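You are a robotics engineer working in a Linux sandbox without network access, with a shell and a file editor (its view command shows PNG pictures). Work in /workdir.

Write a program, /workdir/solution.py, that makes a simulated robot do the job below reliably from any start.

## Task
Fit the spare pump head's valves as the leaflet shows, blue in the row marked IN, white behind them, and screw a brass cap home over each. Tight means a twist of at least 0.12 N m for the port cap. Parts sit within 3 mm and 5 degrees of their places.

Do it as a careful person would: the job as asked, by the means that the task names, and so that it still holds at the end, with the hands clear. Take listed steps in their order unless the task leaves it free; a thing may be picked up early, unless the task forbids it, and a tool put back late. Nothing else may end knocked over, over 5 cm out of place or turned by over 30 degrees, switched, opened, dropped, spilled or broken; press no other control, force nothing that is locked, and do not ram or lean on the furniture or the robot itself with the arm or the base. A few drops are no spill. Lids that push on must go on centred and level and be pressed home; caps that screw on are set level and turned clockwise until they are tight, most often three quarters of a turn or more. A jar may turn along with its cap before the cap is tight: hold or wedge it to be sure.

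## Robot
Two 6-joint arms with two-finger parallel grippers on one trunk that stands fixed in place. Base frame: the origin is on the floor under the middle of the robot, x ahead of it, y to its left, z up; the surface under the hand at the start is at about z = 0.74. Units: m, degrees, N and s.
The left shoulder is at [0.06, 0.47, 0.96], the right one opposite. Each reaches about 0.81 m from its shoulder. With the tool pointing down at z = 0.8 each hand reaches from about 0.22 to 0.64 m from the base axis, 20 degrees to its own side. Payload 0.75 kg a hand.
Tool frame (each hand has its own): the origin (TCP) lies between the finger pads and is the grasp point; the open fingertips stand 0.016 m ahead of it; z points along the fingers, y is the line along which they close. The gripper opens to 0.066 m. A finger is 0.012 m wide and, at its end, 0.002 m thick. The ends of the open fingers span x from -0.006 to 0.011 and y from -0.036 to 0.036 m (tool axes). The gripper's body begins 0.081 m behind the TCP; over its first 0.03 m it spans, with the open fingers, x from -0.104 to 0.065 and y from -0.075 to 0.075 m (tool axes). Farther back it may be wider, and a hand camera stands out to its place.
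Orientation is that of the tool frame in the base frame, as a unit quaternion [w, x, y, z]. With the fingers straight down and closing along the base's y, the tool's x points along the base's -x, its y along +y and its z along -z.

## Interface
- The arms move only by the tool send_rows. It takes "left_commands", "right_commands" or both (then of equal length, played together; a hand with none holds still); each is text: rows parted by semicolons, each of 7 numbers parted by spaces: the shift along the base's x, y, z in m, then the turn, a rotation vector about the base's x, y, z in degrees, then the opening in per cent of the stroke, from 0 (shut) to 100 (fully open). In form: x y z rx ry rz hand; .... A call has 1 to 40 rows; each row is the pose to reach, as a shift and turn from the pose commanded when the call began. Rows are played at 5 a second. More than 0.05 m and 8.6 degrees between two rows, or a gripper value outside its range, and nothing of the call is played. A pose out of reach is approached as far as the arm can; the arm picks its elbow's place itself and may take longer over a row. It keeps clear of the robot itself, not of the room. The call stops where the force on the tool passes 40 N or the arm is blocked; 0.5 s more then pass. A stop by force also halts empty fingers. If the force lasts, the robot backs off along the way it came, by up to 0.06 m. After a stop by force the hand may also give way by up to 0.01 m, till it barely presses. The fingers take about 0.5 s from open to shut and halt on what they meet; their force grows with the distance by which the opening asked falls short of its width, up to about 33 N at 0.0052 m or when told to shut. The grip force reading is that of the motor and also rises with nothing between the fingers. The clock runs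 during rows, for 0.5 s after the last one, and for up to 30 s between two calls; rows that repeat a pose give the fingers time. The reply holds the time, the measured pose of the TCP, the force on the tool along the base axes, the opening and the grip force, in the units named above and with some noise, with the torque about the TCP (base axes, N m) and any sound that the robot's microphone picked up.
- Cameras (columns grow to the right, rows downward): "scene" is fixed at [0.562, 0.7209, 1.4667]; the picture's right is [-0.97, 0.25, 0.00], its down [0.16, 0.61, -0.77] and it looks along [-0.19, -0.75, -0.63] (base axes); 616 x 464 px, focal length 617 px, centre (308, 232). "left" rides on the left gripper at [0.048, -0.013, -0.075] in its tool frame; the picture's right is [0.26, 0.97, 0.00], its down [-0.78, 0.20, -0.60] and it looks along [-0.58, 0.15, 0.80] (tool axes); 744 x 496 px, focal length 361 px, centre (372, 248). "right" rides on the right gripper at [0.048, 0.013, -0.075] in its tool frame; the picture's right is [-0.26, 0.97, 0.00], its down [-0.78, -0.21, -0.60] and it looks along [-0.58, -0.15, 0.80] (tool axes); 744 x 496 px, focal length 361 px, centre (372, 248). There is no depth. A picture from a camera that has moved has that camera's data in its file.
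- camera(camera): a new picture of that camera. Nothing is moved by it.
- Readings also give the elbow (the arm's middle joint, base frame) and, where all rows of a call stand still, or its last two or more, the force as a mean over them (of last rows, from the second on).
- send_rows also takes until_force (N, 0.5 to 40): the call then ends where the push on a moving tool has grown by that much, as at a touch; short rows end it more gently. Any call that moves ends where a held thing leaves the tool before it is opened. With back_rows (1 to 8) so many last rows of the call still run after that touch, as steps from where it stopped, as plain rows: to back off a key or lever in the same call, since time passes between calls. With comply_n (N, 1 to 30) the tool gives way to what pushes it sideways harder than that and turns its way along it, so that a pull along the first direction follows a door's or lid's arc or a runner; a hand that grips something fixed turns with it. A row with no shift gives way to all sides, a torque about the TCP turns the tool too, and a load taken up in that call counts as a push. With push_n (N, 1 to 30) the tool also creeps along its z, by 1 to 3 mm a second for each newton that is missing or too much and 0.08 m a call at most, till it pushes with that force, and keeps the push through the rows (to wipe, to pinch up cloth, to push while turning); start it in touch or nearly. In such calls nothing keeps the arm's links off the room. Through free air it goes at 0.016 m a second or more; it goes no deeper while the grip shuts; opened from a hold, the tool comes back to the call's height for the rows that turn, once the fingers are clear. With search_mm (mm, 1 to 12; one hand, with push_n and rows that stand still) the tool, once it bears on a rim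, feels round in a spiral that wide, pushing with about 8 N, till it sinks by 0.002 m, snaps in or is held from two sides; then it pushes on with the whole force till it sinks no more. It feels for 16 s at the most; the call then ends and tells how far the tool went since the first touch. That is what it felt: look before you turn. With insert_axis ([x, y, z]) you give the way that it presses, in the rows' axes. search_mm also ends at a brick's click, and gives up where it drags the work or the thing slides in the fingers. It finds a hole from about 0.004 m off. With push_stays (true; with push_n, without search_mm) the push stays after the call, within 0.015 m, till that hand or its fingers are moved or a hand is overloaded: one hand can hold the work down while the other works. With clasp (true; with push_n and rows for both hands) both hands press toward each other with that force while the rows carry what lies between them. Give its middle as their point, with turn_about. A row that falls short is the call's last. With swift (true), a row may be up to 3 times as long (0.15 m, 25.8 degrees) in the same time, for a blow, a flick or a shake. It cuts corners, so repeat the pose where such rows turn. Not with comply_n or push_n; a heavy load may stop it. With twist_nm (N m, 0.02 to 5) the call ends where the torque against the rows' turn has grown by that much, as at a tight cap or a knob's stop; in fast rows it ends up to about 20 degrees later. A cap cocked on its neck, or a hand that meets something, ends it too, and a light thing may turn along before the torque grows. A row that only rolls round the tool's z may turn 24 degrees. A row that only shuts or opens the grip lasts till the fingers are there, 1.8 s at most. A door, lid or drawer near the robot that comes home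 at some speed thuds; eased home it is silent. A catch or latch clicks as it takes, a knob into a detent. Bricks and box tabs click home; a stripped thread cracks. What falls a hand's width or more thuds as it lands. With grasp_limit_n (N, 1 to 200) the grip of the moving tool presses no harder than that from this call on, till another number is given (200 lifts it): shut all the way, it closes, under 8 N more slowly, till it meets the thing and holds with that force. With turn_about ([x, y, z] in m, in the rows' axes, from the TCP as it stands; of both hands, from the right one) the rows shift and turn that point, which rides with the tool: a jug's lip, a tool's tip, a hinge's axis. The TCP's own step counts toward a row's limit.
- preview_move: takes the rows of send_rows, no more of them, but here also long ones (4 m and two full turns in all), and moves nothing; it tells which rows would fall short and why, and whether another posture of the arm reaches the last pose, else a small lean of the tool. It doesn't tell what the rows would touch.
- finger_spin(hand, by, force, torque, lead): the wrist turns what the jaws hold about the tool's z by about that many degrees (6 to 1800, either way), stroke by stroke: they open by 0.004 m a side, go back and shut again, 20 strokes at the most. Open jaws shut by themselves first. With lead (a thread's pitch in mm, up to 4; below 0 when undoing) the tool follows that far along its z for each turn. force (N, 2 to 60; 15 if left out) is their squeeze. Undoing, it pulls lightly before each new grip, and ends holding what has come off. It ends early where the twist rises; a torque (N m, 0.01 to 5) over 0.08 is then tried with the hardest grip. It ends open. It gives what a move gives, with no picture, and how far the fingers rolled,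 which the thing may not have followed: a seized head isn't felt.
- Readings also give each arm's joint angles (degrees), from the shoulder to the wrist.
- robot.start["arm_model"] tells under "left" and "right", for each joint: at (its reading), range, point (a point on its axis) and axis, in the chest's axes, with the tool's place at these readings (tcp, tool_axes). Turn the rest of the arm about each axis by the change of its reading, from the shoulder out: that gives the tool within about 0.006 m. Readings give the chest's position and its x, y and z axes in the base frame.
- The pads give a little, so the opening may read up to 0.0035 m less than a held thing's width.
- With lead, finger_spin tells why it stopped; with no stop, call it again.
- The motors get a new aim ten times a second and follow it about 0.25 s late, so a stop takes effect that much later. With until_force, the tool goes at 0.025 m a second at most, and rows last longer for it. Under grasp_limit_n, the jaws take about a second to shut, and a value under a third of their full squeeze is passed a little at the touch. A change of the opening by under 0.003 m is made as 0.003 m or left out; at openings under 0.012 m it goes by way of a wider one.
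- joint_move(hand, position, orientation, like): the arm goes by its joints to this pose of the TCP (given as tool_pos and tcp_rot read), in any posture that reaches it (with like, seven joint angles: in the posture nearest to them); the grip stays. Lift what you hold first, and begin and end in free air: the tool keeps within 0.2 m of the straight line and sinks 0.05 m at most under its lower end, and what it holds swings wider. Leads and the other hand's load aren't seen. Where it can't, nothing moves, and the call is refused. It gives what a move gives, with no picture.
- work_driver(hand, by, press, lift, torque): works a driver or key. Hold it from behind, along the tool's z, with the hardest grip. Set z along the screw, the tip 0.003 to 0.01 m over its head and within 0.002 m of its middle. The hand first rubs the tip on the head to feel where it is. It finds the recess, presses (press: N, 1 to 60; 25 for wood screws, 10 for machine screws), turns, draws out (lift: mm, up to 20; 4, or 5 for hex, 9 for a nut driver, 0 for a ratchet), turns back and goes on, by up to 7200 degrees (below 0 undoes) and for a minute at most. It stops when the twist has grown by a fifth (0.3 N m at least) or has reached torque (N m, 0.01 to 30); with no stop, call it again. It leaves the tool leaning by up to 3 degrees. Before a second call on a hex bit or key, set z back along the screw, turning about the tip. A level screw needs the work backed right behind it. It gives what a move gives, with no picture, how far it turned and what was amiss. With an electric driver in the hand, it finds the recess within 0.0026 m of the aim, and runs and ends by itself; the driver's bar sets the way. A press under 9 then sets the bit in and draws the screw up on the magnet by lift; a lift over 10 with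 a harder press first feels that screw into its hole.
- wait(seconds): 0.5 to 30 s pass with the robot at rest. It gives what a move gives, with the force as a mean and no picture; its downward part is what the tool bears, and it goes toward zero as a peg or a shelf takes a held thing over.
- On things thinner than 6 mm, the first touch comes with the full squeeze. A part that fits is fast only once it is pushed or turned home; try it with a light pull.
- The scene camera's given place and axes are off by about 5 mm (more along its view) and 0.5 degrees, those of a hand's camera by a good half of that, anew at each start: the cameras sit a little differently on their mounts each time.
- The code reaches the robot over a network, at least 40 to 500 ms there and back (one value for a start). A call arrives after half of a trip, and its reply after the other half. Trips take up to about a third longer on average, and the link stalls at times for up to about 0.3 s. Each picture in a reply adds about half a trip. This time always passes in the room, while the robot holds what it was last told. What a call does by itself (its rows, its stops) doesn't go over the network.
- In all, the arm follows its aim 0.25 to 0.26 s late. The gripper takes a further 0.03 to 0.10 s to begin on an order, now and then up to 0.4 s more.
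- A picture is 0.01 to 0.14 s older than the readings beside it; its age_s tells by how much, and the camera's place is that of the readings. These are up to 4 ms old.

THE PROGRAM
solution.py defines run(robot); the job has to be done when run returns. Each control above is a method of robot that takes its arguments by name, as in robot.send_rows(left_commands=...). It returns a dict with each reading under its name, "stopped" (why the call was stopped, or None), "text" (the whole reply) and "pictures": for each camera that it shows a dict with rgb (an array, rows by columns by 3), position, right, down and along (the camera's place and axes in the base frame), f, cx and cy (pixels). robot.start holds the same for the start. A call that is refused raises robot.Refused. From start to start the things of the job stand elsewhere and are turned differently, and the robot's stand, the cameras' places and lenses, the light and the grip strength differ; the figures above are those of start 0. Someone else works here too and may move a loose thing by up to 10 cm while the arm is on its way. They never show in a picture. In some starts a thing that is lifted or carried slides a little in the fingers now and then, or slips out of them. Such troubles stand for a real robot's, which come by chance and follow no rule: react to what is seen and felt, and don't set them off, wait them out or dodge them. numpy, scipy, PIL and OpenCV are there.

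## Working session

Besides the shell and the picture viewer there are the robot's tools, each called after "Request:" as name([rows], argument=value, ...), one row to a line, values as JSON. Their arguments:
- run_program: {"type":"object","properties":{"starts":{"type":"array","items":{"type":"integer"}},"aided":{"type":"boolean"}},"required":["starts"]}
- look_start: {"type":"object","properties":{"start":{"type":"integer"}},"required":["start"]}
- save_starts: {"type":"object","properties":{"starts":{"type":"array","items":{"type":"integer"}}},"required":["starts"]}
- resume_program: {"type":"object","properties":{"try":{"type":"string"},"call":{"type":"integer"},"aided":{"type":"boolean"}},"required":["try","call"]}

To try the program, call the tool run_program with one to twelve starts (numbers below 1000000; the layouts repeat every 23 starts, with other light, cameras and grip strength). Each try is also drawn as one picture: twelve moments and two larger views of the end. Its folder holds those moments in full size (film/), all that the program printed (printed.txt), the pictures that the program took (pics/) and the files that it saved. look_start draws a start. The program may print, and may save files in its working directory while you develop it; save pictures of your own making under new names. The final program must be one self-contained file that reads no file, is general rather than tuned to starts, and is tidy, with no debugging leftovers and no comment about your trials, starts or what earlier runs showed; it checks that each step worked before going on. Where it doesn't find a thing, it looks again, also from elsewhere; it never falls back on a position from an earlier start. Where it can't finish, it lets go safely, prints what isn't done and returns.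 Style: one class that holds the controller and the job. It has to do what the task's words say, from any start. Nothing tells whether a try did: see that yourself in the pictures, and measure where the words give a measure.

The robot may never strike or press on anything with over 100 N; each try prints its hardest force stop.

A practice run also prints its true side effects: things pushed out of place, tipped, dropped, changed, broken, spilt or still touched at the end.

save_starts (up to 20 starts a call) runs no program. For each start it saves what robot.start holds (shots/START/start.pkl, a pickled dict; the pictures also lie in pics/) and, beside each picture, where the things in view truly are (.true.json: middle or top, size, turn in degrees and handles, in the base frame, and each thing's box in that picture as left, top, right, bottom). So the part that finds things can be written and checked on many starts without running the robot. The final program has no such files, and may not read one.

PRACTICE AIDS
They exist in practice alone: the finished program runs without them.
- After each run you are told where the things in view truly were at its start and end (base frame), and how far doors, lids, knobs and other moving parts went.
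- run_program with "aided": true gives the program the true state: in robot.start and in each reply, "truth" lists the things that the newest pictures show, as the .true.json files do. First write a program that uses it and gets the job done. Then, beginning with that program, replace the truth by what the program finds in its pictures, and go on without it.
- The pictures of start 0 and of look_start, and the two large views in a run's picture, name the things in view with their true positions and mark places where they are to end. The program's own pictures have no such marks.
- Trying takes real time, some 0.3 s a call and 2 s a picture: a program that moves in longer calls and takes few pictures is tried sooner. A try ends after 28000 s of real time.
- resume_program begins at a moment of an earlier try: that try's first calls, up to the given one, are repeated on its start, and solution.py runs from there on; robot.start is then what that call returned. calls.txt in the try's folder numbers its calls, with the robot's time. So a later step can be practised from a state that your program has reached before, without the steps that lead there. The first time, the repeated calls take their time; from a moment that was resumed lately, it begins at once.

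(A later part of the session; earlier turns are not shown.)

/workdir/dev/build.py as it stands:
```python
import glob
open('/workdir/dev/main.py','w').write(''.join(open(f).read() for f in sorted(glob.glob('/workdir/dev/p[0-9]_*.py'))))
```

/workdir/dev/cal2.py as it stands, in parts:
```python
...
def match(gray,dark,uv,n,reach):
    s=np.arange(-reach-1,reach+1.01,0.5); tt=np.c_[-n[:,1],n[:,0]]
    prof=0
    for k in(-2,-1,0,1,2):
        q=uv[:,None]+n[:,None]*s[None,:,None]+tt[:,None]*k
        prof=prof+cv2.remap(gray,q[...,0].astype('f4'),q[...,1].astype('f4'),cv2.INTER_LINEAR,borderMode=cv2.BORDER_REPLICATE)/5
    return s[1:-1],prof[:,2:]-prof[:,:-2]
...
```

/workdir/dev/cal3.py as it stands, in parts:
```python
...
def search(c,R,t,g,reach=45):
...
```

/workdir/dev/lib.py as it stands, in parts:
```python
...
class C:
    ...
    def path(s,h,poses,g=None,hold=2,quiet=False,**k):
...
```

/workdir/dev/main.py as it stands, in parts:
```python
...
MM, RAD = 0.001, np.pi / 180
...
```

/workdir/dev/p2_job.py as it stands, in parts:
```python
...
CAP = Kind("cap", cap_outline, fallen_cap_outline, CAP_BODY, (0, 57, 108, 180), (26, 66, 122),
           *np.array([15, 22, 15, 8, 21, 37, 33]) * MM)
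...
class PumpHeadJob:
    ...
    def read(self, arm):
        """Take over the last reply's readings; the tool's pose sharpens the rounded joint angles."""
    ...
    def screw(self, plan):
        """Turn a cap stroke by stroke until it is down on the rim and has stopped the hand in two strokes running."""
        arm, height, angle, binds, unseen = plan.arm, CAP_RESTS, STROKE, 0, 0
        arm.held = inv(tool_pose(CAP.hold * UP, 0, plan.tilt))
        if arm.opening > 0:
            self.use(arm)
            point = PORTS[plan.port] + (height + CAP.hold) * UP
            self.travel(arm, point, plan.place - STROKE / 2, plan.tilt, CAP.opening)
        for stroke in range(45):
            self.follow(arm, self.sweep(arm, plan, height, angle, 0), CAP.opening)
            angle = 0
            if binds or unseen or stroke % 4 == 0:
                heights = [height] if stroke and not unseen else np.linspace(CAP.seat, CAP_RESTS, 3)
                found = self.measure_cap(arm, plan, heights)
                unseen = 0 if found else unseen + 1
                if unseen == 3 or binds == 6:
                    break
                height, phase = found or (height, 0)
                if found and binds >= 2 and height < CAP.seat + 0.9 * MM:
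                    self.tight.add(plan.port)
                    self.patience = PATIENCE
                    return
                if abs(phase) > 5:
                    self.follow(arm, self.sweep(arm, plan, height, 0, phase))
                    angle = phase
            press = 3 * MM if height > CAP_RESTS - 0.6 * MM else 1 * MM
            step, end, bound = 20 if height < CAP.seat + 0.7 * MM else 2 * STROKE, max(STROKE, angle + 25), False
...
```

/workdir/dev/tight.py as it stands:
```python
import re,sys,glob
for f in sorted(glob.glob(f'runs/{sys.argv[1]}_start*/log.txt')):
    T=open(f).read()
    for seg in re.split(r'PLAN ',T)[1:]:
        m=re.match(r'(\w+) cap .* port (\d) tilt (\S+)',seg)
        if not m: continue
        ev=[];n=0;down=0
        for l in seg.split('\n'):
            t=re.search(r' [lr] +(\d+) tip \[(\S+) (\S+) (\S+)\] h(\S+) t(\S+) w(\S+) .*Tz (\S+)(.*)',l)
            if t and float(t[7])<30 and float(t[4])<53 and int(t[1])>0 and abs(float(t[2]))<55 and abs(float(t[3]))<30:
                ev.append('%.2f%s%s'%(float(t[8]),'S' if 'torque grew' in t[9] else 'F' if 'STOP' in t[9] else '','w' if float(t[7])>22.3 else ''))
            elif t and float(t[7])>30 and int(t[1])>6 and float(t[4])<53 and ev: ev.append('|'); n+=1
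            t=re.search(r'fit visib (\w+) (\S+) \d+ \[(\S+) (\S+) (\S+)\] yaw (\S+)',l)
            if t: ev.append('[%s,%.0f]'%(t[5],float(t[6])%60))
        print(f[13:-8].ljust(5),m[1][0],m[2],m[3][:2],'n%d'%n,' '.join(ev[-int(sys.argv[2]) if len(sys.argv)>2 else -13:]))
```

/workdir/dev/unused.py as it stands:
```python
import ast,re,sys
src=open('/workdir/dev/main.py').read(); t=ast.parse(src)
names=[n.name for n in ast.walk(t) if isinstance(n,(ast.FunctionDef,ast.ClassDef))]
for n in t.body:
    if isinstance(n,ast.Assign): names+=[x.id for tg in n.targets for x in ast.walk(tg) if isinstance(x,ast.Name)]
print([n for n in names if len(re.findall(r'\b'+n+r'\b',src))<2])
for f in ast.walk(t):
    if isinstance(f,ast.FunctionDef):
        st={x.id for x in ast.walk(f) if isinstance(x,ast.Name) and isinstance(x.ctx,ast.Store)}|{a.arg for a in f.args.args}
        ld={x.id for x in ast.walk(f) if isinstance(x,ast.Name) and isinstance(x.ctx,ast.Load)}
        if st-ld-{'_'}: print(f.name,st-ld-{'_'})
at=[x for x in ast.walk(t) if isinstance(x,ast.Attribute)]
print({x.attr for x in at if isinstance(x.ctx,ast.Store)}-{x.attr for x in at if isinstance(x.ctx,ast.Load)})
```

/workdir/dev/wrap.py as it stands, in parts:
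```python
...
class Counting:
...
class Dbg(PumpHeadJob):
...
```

```bash
cd /workdir
cat > dev/probe85.py <<'E'
import numpy as np
from scipy.spatial.transform import Rotation as R
def run(robot):
    r=robot.start
    arm=min(('left','right'),key=lambda a:r[a+'_tool_pos'][2])
    def rot(r):
        w,x,y,z=r[arm+'_tcp_rot']; return R.from_quat([x,y,z,w]).as_matrix()
    def show(tag,r):
        M=rot(r); print(tag,'h%.1f'%np.degrees(np.arctan2(-M[0,1],M[1,1])),'w%.1f'%(r[arm+'_grip_width']*1000),'Tz',r[arm+'_ft_torque'][2],r[arm+'_contact_force'],(r['stopped'] or '')[:60])
    show(arm,r)
    about=list(rot(r)@np.array([.003,0,.0155]))
    r=robot.send_rows(**{arm+'_commands':'0 0 0 0 0 0 0;0 0 0 0 0 0 0'},grasp_limit_n=20); show('shut',r)
    for i in range(8):
        r=robot.send_rows(**{arm+'_commands':'0 0 0 0 0 -3 0'},turn_about=about); show('turn',r)
    r=robot.send_rows(**{arm+'_commands':'0 0 0 0 0 0 56;0 0 0 0 0 0 56'}); show('open',r)
    for i in range(2):
        r=robot.send_rows(**{arm+'_commands':'0 0 0 0 0 -3 56'},turn_about=about); show('free',r)
    r=robot.send_rows(**{arm+'_commands':'0 0 0.03 0 0 0 56;0 0 0.06 0 0 0 56'})
E
cp dev/probe85.py solution.py; python3 dev/tight.py 028 9 | cut -c1-150
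```

```text
t62   l 3 18 n17 [32.7,58] 0.03 0.08 0.29 | -0.01S [32.6,58] -0.02S [32.6,58]
t62   l 4 18 n17 [33.2,24] 0.08 0.14 0.23 | 0.01S [32.9,24] -0.02S [32.8,25]
t62   l 5 21 n17 [32.8,24] 0.14 0.15 0.20 | -0.01S [32.6,26] -0.03S [32.7,26]
t62   l 0 15 n17 [32.9,59] 0.01 0.13 0.27 | 0.05S [32.6,1] 0.07S [32.6,1]
t62   l 1 15 n18 [33.3,29] 0.06 0.12 0.22 | 0.00S [32.7,29] 0.03S [32.7,29]
t62   l 2 18 n18 [33.0,35] 0.09 0.14 0.23 | 0.06S [32.7,36] -0.04S [32.7,36]
t63   l 3 33 n17 [32.9,5] 0.04 0.12 0.28 | -0.01S [32.6,4] 0.00Sw [32.6,5]
t63   l 4 33 n17 | [32.9,11] 0.08 0.07 0.24 | 0.05Sw [32.6,8] [32.6,8]
t63   l 5 36 n17 [32.9,46] 0.03 0.13 0.29 | 0.17S [32.7,46] 0.20w [32.8,46]
t63   l 0 18 n17 [32.6,59] 0.05 0.08 0.26 | 0.06S [32.7,0] 0.05S [32.3,0]
t63   l 1 21 n17 [33.1,19] 0.07 0.12 0.23 | 0.07S [32.8,20] -0.02S [32.8,20]
t63   l 2 18 n18 [32.5,51] 0.02 0.08 0.23 | 0.11S [32.7,51] -0.04S [32.7,51]
t64   r 3 18 n18 [32.8,54] 0.07 0.10 0.27 | 0.09S [32.5,55] 0.03S [32.6,55]
t64   r 4 15 n18 [33.0,56] 0.04 0.08 0.25 | 0.03S [32.8,56] 0.02S [32.7,57]
t64   r 5 12 n18 [33.0,55] 0.06 0.03 0.26 | 0.09S [32.6,54] 0.03S [32.7,53]
t64   r 0 21 n18 [31.6,40] 0.03 0.19 0.30 | 0.04S [31.9,41] -0.05Sw [31.6,41]
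t64   r 1 15 n0 
t64   r 1 15 n18 [33.0,37] 0.03 0.13 0.28 | 0.03S [32.8,38] -0.09Sw [32.8,38]
t64   r 2 30 n16 [33.1,50] 0.23 0.26 0.36 | -0.05S [32.7,52] -0.17S [32.7,52]
t65   l 3 30 n17 [33.0,5] 0.02 0.11 0.27 | 0.04S [32.8,10] 0.09S [32.8,9]
t65   l 4 33 n16 [33.1,15] 0.06 0.10 0.28 | 0.02S [32.9,14] 0.09S [32.9,14]
t65   l 5 30 n18 [33.0,12] 0.11 0.08 0.29 | -0.17S [32.8,10] -0.01S [32.8,11]
t65   l 0 18 n17 [33.0,59] 0.00 0.14 0.29 | 0.31w [32.7,59] 0.06S [32.7,58]
t65   l 1 18 n17 [33.3,25] 0.05 0.10 0.25 | 0.08S [32.8,25] -0.02S [32.9,25]
t65   l 2 15 n17 [32.8,50] 0.06 0.10 0.26 | 0.09S [32.6,50] 0.03S [32.6,50]
t66   l 3 33 n17 [33.3,5] 0.05 0.10 0.30 | -0.05S [33.0,7] 0.00S [32.9,6]
t66   l 4 33 n17 [33.1,14] 0.09 0.06 0.29 | -0.05S [32.9,12] 0.01S [32.9,13]
t66   l 5 36 n18 [33.2,15] 0.09 0.13 0.31 | -0.04S [33.0,15] -0.16S [33.0,15]
t66   l 0 21 n17 [32.8,57] 0.04 0.11 0.29 | 0.08S [32.6,58] 0.09S [32.7,57]
t66   l 1 21 n18 [33.1,23] 0.05 0.12 0.25 | -0.01S [32.9,22] -0.01S [32.8,22]
t66   l 2 15 n17 [32.8,49] -0.01 0.12 0.28 | 0.08S [32.8,49] 0.01S [33.0,49]
t67   l 3 30 n0 
t67   l 3 30 n16 [32.8,9] 0.11 0.12 0.28 | 0.08Sw [32.7,8] 0.08S [32.7,8]
t67   l 4 30 n17 [33.0,14] 0.13 0.10 0.25 | -0.02Sw [32.8,14] -0.16F [32.7,14]
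t67   l 5 33 n17 [33.0,15] 0.11 0.04 0.28 | 0.33w [32.7,16] 0.34w [32.7,16]
t67   l 0 18 n17 [33.1,58] 0.03 0.11 0.22 | 0.06S [32.7,59] -0.05S [32.8,58]
t67   l 1 18 n16 [33.3,24] 0.07 0.12 0.24 | 0.14S [32.8,24] 0.03Sw [32.8,24]
t67   l 2 18 n18 [33.3,24] 0.09 0.15 0.24 | 0.04S [33.0,24] 0.01S [33.0,23]
t68   l 3 21 n17 [32.7,58] 0.00 0.12 0.28 | 0.18S [32.6,58] 0.03S [32.3,58]
t68   l 4 18 n18 [33.2,24] 0.09 0.10 0.25 | 0.08S [33.0,24] 0.11S [32.9,24]
t68   l 5 21 n17 [33.0,24] 0.07 0.14 0.22 | 0.09S [32.8,26] 0.03S [32.8,26]
t68   l 0 18 n16 [32.9,58] -0.01 0.12 0.29 | 0.08S [32.7,59] 0.04S [32.8,58]
t68   l 1 15 n0 
t68   l 1 15 n0 
t68   l 1 15 n17 [33.3,28] 0.05 0.08 0.19 | 0.06S [32.8,29] 0.05S [33.0,30]
t68   l 2 18 n17 [33.4,34] 0.06 0.10 0.20 | 0.12S [32.8,33] -0.03S [32.9,33]
t69   l 3 30 n17 [32.9,4] 0.07 0.10 0.25 | -0.04S [32.8,3] 0.09S [32.8,3]
t69   l 4 30 n18 [33.2,10] 0.10 0.09 0.26 | 0.06S [32.9,9] 0.07S [32.9,9]
t69   r 5 18 n16 [33.1,31] 0.03 0.14 0.27 | 0.09S [32.9,31] -0.01S [33.0,31]
t69   l 0 15 n17 [32.9,59] -0.02 0.11 0.23 | 0.08S [32.5,1] -0.01S [32.5,1]
t69   l 1 18 n17 [33.1,50] 0.00 0.10 0.29 | 0.14S [33.1,50] 0.00S [32.9,50]
t69   l 2 15 n15 [32.8,50] 0.09 0.08 0.24 | 0.10S [32.7,50] 0.05S [32.5,51]
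```

Request:
resume_program(try="031_start85", call=560)

```text
start 85: the program ran to its end; ended at 1214 s after 13 calls; force stops 0; side effects: none; picture: runs/032_start85/film.png
truly, at the start (base frame, m): inlet valve middle [0.576, 0.236, 0.753], turned -119.0 degrees; inlet valve middle [0.609, 0.168, 0.753], turned -108.0 degrees; inlet valve middle [0.671, 0.247, 0.753], turned 31.0 degrees; outlet valve middle [0.352, 0.003, 0.753], turned -151.0 degrees; outlet valve middle [0.408, -0.031, 0.753], turned -128.0 degrees; outlet valve middle [0.462, -0.078, 0.753], turned -96.0 degrees; port cap middle [0.446, 0.272, 0.751], turned -120.0 degrees; port cap middle [0.525, 0.259, 0.751], turned -136.0 degrees; port cap middle [0.363, 0.185, 0.751], turned -162.0 degrees; port cap middle [0.413, 0.225, 0.751], turned 51.0 degrees; port cap middle [0.34, 0.117, 0.751], turned 150.0 degrees; port cap middle [0.312, 0.051, 0.751], turned -32.0 degrees; nozzle kit box middle [0.612, 0.301, 0.75], turned -42.0 degrees; brown mailer right inner wall middle [0.63, 0.411, 0.741], turned to -0.0 degrees (shut 90.0, open 0.0); brown mailer right wall top middle [0.654, 0.435, 0.741], turned to -0.0 degrees (shut 90.0, open 0.0); brown mailer right front ear middle [0.63, 0.526, 0.741], turned to -0.0 degrees (shut 90.0, open 0.0)
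truly, at the end (base frame, m): port cap middle [0.452, 0.077, 0.784], turned -38.0 degrees; port cap middle [0.555, 0.11, 0.784], turned -134.0 degrees; port cap middle [0.52, 0.145, 0.784], turned -79.0 degrees; port cap middle [0.486, 0.111, 0.784], turned 136.0 degrees; port cap middle [0.487, 0.042, 0.784], turned -114.0 degrees; port cap middle [0.521, 0.076, 0.784], turned 6.0 degrees; tap lever middle [0.465, -0.418, 1.02], turned to -0.0 degrees (shut 0.0, open 90.0); nozzle kit box middle [0.612, 0.301, 0.75], turned -42.0 degrees; leaflet middle [0.717, -0.054, 0.873], turned -125.0 degrees; brown mailer right inner wall middle [0.63, 0.411, 0.741], turned to -0.0 degrees (shut 90.0, open 0.0); brown mailer right wall top middle [0.654, 0.435, 0.741], turned to -0.0 degrees (shut 90.0, open 0.0)
truly, parts that move: brown mailer right inner wall turns from 90 (shut) to 0 (open) degrees: -0 at the start, -0 to -0 on the way, -0 at the end; brown mailer right wall top turns from 90 (shut) to 0 (open) degrees: -0 at the start, -0 to -0 on the way, -0 at the end; brown mailer right front ear turns from 90 (shut) to 0 (open) degrees: -0 at the start, -0 to -0 on the way, -0 at the end; tap lever turns from 0 (shut) to 90 (open) degrees: -0 at the start, -0 to -0 on the way, -0 at the end; brown mailer right back ear turns from 90 (shut) to 0 (open) degrees: 0 at the start, 0 to 0 on the way, 0 at the end; brown mailer right lid wing turns from 90 (shut) to 0 (open) degrees: 0 at the start, 0 to 0 on the way, 0 at the end
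left h22.0 w37.2 Tz -0.07 [-8.9, 11.6, 0.8] 
shut h22.0 w21.5 Tz -0.09 [-7.7, 10.8, 2.0] 
turn h20.3 w21.5 Tz 0.31 [1.6, -3.9, 11.6] 
turn h17.8 w21.7 Tz 0.47 [3.4, -5.2, 10.0] 
turn h14.9 w22.0 Tz 0.51 [4.0, -6.5, 10.5] 
turn h12.1 w22.4 Tz 0.52 [2.8, -4.7, 10.3] 
turn h8.7 w23.0 Tz 0.39 [1.0, -3.0, 9.1] 
turn h6.0 w23.4 Tz 0.53 [0.7, -3.2, 11.9] 
turn h2.6 w23.6 Tz 0.49 [-0.3, -2.7, 12.7] 
turn h-0.1 w23.9 Tz 0.54 [-1.8, -2.0, 12.9] 
open h0.1 w36.9 Tz 0.02 [-1.7, 1.6, -0.5] 
free h-4.8 w36.9 Tz 0.06 [3.9, -5.8, 1.1] 
free h-7.8 w37.0 Tz 0.14 [4.6, -8.0, 8.6]
```

```bash
cd /workdir; cp dev/good_031.py solution.py
cat > dev/capshare.py <<'E'
import re,sys,glob,numpy as np
for run in sys.argv[1:]:
  for f in sorted(glob.glob(f'runs/{run}_start*/log.txt')):
    T=open(f).read(); out=[]
    for seg in re.split(r'PLAN ',T)[1:]:
        m=re.match(r'(\w+) cap .* port (\d) tilt (\S+)',seg)
        if not m: continue
        v=[(float(t[1]),float(t[2]),float(t[3])) for t in re.finditer(r'fit visib \w+ (\S+) \d+ \[\S+ \S+ (\S+)\] yaw \S+ lean (\S+)',seg)]
        if len(v)>4:
            v=np.array(v[-3:]); out.append('%s:%.2f/%.1f/%.1f'%(m[2],v[:,0].min(),v[1:,1].max(),v[:,2].max()))
    print(f[5:-8],' '.join(out))
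E
python3 dev/capshare.py 022 028; cat dev/e7.py; sed -n 620,700p dev/p2_job.py
```

```text
022_start41 3:0.81/32.5/0.3 4:0.78/32.7/0.3 5:0.78/32.7/0.2 0:0.81/32.0/0.6 1:0.76/33.0/0.3 2:0.76/32.7/0.3
022_start42 3:0.76/32.6/0.3 4:0.76/32.7/0.2 5:0.80/32.7/0.4 0:0.70/32.7/0.7 1:0.77/32.9/0.2 2:0.71/32.7/0.6
022_start43 3:0.73/32.8/0.2 4:0.74/32.7/0.2 5:0.73/32.8/0.3 0:0.70/32.5/0.5 1:0.76/32.8/0.3 2:0.65/32.4/1.1
022_start44 3:0.82/32.8/0.2 4:0.83/32.8/0.3 5:0.82/32.8/0.2 0:0.75/32.8/0.9 1:0.82/32.9/0.3 2:0.78/32.9/0.2
028_start62 3:0.76/32.6/1.0 4:0.77/32.9/0.3 5:0.75/32.7/0.2 0:0.76/32.6/0.6 1:0.79/32.7/0.4 2:0.78/32.7/0.5
028_start63 3:0.73/32.6/0.1 4:0.72/32.6/0.2 5:0.73/32.8/0.3 0:0.67/32.7/1.1 1:0.72/32.8/0.3 2:0.64/32.7/0.9
028_start64 3:0.78/32.6/0.4 4:0.76/32.8/0.5 5:0.76/32.7/0.5 0:0.76/31.9/0.7 1:0.72/32.8/0.4 2:0.73/32.7/0.3
028_start65 3:0.83/32.8/0.3 4:0.84/32.9/0.2 5:0.83/32.8/0.3 0:0.76/32.7/0.8 1:0.83/32.9/0.2 2:0.76/32.6/0.5
028_start66 3:0.83/33.0/0.3 4:0.80/32.9/0.2 5:0.80/33.0/0.3 0:0.78/32.7/0.5 1:0.83/32.9/0.1 2:0.76/33.0/0.5
028_start67 3:0.82/32.7/0.2 4:0.81/32.8/0.2 5:0.82/32.7/0.3 0:0.75/32.8/0.6 1:0.78/32.8/0.3 2:0.79/33.0/0.4
028_start68 3:0.77/32.6/0.8 4:0.77/33.0/0.3 5:0.81/32.8/0.2 0:0.73/32.8/0.8 1:0.80/33.0/0.2 2:0.80/32.9/0.1
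028_start69 3:0.74/32.8/0.1 4:0.77/32.9/0.6 5:0.80/33.0/0.4 0:0.73/32.5/0.9 1:0.72/33.1/0.4 2:0.72/32.7/0.6
"""cap heights in the stored pictures of a self-contained try"""
import sys,glob,json,pickle; sys.path.insert(0,'/workdir/dev')
from main import *
d='runs/'+sys.argv[1]; H=pickle.load(open('dev/heads.pkl','rb'))[int(d[-2:])%23]; H=np.array(H) if np.shape(H)==(4,4) else H['head']
def pic(f):
    j=json.load(open(f[:-3]+'json')); j['rgb']=cv2.imread(f)[...,::-1]; return j
arm=SimpleNamespace(width=WIDE,mount=MOUNT.copy()); PumpHeadJob.fit_mount(arm,pic(d+'/pics/000_left.png'))
port=int(sys.argv[3]); capped=[3,4,5,0,1,2]; capped=capped[:capped.index(port)+1]
for f in sorted(glob.glob(d+'/pics/*left.png'))[-int(sys.argv[2]):]:
    v=make_view(pic(f)); hide_fingers(v,arm.mount,CAP.opening); g=inv(v.pose)@H; best=None
    for dx,dy,dz in itertools.product((-8,0,8),(-8,0,8),(-6,0,6)):
        h=search_outline(v,lambda e:head_outline(e,capped),g@frame(shift=np.array([dx,dy,dz])*MM),[3*RAD]*3+[8*MM]*3,40)
        if best is None or h.score>best.score: best=h
        if best.share>.55: break
    v.pose=inv(best.pose)
    c=max((PumpHeadJob.measure(v,in_port(cap_outline,z),standing(PORTS[port]+z*UP),[1.5,1.5,8,.5,.5,2],8,(0,20,40)) for z in (.033,.0355,.0378)),key=lambda f:f.score)
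    print(f[-12:-9],'head %.2f %d cap %.2f z %.2f yaw %.1f lean %.1f'%(best.share,best.count,c.share,c.pose[2,3]*1000,yaw_of(c.pose)%60,lean_of(c.pose)))
        cost = (2 * strain + (aside / (9 * RAD)) ** 2 + 0.1 * (TURNS / 90) ** 2 + (ALL_TILTS / 70) ** 2
                + self.landings(arm, kind, choices)[0][np.searchsorted(choices, pitches)])
        i, j = np.unravel_index(cost.argmin(), cost.shape)
        return SimpleNamespace(arm=arm, heading=headings[j], tilt=ALL_TILTS[i, 0], strain=strain[i, j],
                               cost=cost[i, j] + 0.8 * (arm is not self.arms[0]))

    # ---- Looking

    def look(self, arm):
        """A picture from an arm's camera, placed in the head's frame."""
        view = make_view(self.robot.camera(camera=arm.name)["pictures"][arm.name])
        hide_fingers(view, arm.mount, arm.width)
        view.pose = self.true_pose(arm) @ arm.mount
        return view

    @staticmethod
    def fit_mount(arm, picture):
        """Find how the hand's camera sits from the fingers' outline. Returns whether the outline fits well."""
        view, edges, spread = make_view(picture), finger_outline(arm.width), [0.15 * RAD] * 3 + [3 * MM] * 3
        fits = []
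        for depth in np.array([-6, -3, 0, 3, 6]) * MM:
            fit = search_outline(view, lambda eye: edges, frame(shift=depth * UP) @ inv(arm.mount), spread, 40)
            fits.append(fit_outline(view, lambda eye: edges, inv(arm.mount), spread, fit.pose, (3, 2, 1, 1)))
        fit = max(fits, key=lambda fit: fit.score)
        if fit.share > 0.6:
            arm.mount = inv(fit.pose)
        return fit.share > 0.85

    def sight_head(self, arm, view):
        """Measure the head in a hand camera's picture and correct the arm's model and the view's pose by it."""
        def seen(errors):
            return inv(self.true_pose(arm, errors=errors) @ arm.mount)

        def outline(eye):
            return head_outline(eye, [port for port, kind in self.filled.items() if kind is CAP])

        errors, doubt = np.r_[arm.errors[:20], np.zeros(6)], np.diag(MODEL_SPREAD ** 2)
        doubt[:20, :20] = arm.doubt[:20, :20]
        guess = seen(errors)
        slope = np.array([twist_of(inv(guess) @ seen(errors + e * 1e-5)) for e in np.eye(26)]).T / 1e-5
        spread = 2 * np.sqrt(np.diag(slope @ doubt @ slope.T)) + ([0.2 * RAD] * 3 + [1 * MM] * 3)
        if arm.sighted:
            fit = search_outline(view, outline, guess, spread, 16)
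        else:
            rough = find_head(view, self.head @ inv(guess), self.head[2, 3]).pose
            fit = fit_outline(view, outline, rough @ standing(0 * UP, 180 * ((inv(guess) @ rough)[0, 0] < 0)), spread)
        if fit.share < 0.45 or fit.count < (100 if arm.sighted else 300):
            return False
        noise = np.linalg.inv(fit.info + np.eye(6)) + np.diag([0.03 * RAD] * 3 + [0.1 * MM] * 3) ** 2
        gain = doubt @ slope.T @ np.linalg.inv(slope @ doubt @ slope.T + noise)
        change = np.zeros(26)
        for _ in range(3):
            change = gain @ (twist_of(inv(seen(errors + change)) @ fit.pose) + slope @ change)
        arm.errors, arm.doubt, arm.sighted = errors + change, doubt - gain @ slope @ doubt, True
        view.pose = inv(seen(arm.errors))
        return True

    def observe(self, arm):
        """A picture from an arm's camera, with the arm's model corrected by it where it shows the head."""
        view = self.look(arm)
        self.sight_head(arm, view)
        return view

    @staticmethod
    def measure(view, outline, pose, spread, reach, yaws=(0,)):
        """Fit a part near a pose. spread is in degrees and millimetres. The fit's pose is in the head's frame."""
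        spread = np.array(spread) * ([RAD] * 3 + [MM] * 3)
        fit = max((search_outline(view, outline, inv(view.pose) @ pose @ standing(0 * UP, yaw), spread, reach)
                   for yaw in yaws), key=lambda fit: fit.score)
        fit.pose = view.pose @ fit.pose
        fit.share *= fit.count > 40
        return fit

    def measure_about(self, view, outline, pose, pivot, spread, reach):
        """Like measure, with the spread given in the frame of a pivot."""
        local = inv(pivot) @ pose
        fit = self.measure(view, reframed(outline, local), pivot, spread, reach)
        fit.pose = fit.pose @ local
        return fit

    def locate_head(self):
```

```bash
cd /workdir; ls runs/031_start85/pics | tail -30; cat dev/pair.py
```

```text
552_left.json
552_left.png
561_left.json
561_left.png
571_left.json
571_left.png
580_left.json
580_left.png
585_left.json
585_left.png
589_left.json
589_left.png
592_left.json
592_left.png
595_left.json
595_left.png
598_left.json
598_left.png
601_left.json
601_left.png
607_left.json
607_left.png
610_left.json
610_left.png
613_left.json
613_left.png
616_left.json
616_left.png
619_left.json
619_left.png
import sys,pickle,cv2,numpy as np
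# pair.py scale x y w h run:n ...   raw above, overlay below
sc=float(sys.argv[1]); x,y,w,h=map(int,sys.argv[2:6]); ims=[]
for a in sys.argv[6:]:
    r,n=a.split(':'); n=int(n)
    im=cv2.imdecode(pickle.load(open(f'runs/{r}/v{n:03d}.pkl','rb'))['png'],1)[...,::-1]; o=cv2.imread(f'runs/{r}/v{n:03d}.jpg')
    ims.append(np.vstack([cv2.resize(i[y:y+h,x:x+w],None,fx=sc,fy=sc,interpolation=cv2.INTER_CUBIC) for i in (im,o)]))
cv2.imwrite('view/a.png',np.hstack(ims))
```

```bash
cd /workdir; python3 - <<'E'
import cv2,numpy as np
ims=[cv2.resize(cv2.imread(f'runs/031_start85/pics/{n}_left.png')[130:400,200:560],None,fx=1.4,fy=1.4,interpolation=cv2.INTER_CUBIC) for n in (580,585,589,598,607,619)]
cv2.imwrite('view/a.png',np.vstack([np.hstack(ims[:3]),np.hstack(ims[3:])]))
E
```

```text
(no output)
```

View /workdir/view/a.png

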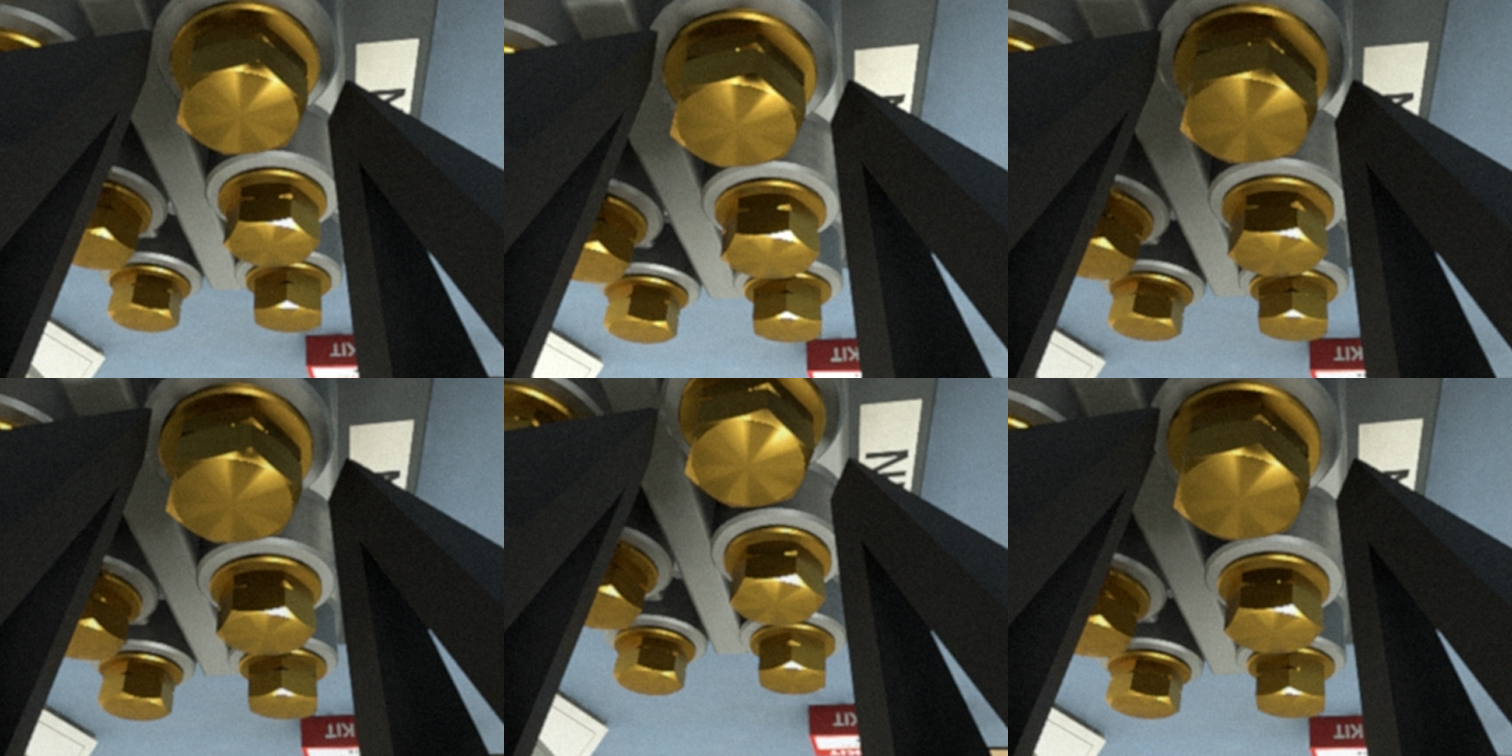

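```bash
cd /workdir; for r in 022 028; do python3 dev/tight.py $r 200; done | python3 -c "
import sys,re
tot=0
for l in sys.stdin:
    w=l.split()
    if w[4]=='n0': continue
    ev=w[5:]; flags=[i for i,e in enumerate(ev) if re.search('[SFw]',e)]; tot+=int(w[4][1:])
    early=[i for i in flags if i<len(ev)-6]
    if early: print(w[:5],[' '.join(ev[max(0,i-2):i+3]) for i in early])
print('strokes',tot)
"
```

```text
strokes 1230
```

```bash
cd /workdir; python3 - <<'E'
p='dev/p2_job.py'; s=open(p).read()
old='''        """Turn a cap stroke by stroke until it is down on the rim and has stopped the hand in two strokes running."""
'''
new='''        """Turn a cap stroke by stroke until it is down on the rim and has stopped the hand in two strokes running.

        The more strokes it stops, the more of its measured height is put down to the camera's error.
        """
'''
assert old in s; s=s.replace(old,new)
old='if found and binds >= 2 and height < CAP.seat + 0.9 * MM:'
new='if found and binds >= 2 and height < CAP.seat + (0.1 + 0.4 * binds) * MM:'
assert old in s; s=s.replace(old,new); open(p,'w').write(s)
E
python3 dev/build.py; python3 dev/unused.py; diff dev/main.py dev/good_031.py
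cat > solution.py <<'E'
import sys; sys.path.insert(0,'/workdir/dev')
from wrap import *
def run(robot): Dbg(Counting(robot)).run()
E
df -h /workdir | tail -1; cat dev/ev.sh
```

```text
['__init__']
set()
1456,1459c1456
<         """Turn a cap stroke by stroke until it is down on the rim and has stopped the hand in two strokes running.
< 
<         The more strokes it stops, the more of its measured height is put down to the camera's error.
<         """
---
>         """Turn a cap stroke by stroke until it is down on the rim and has stopped the hand in two strokes running."""
1476c1473
<                 if found and binds >= 2 and height < CAP.seat + (0.1 + 0.4 * binds) * MM:
---
>                 if found and binds >= 2 and height < CAP.seat + 0.9 * MM:
/dev/vda        252G   16G   66G  19% /
#!/bin/bash
# ev.sh run : key events per start
for d in /workdir/runs/$1_start*; do echo "== $(basename $d)"; grep -E "${2:-DROP|SETBACK|EXAMINE|SEIZE|SETDOWN|SURVEYED|END}" $d/log.txt | cut -c1-${3:-130}; done
```

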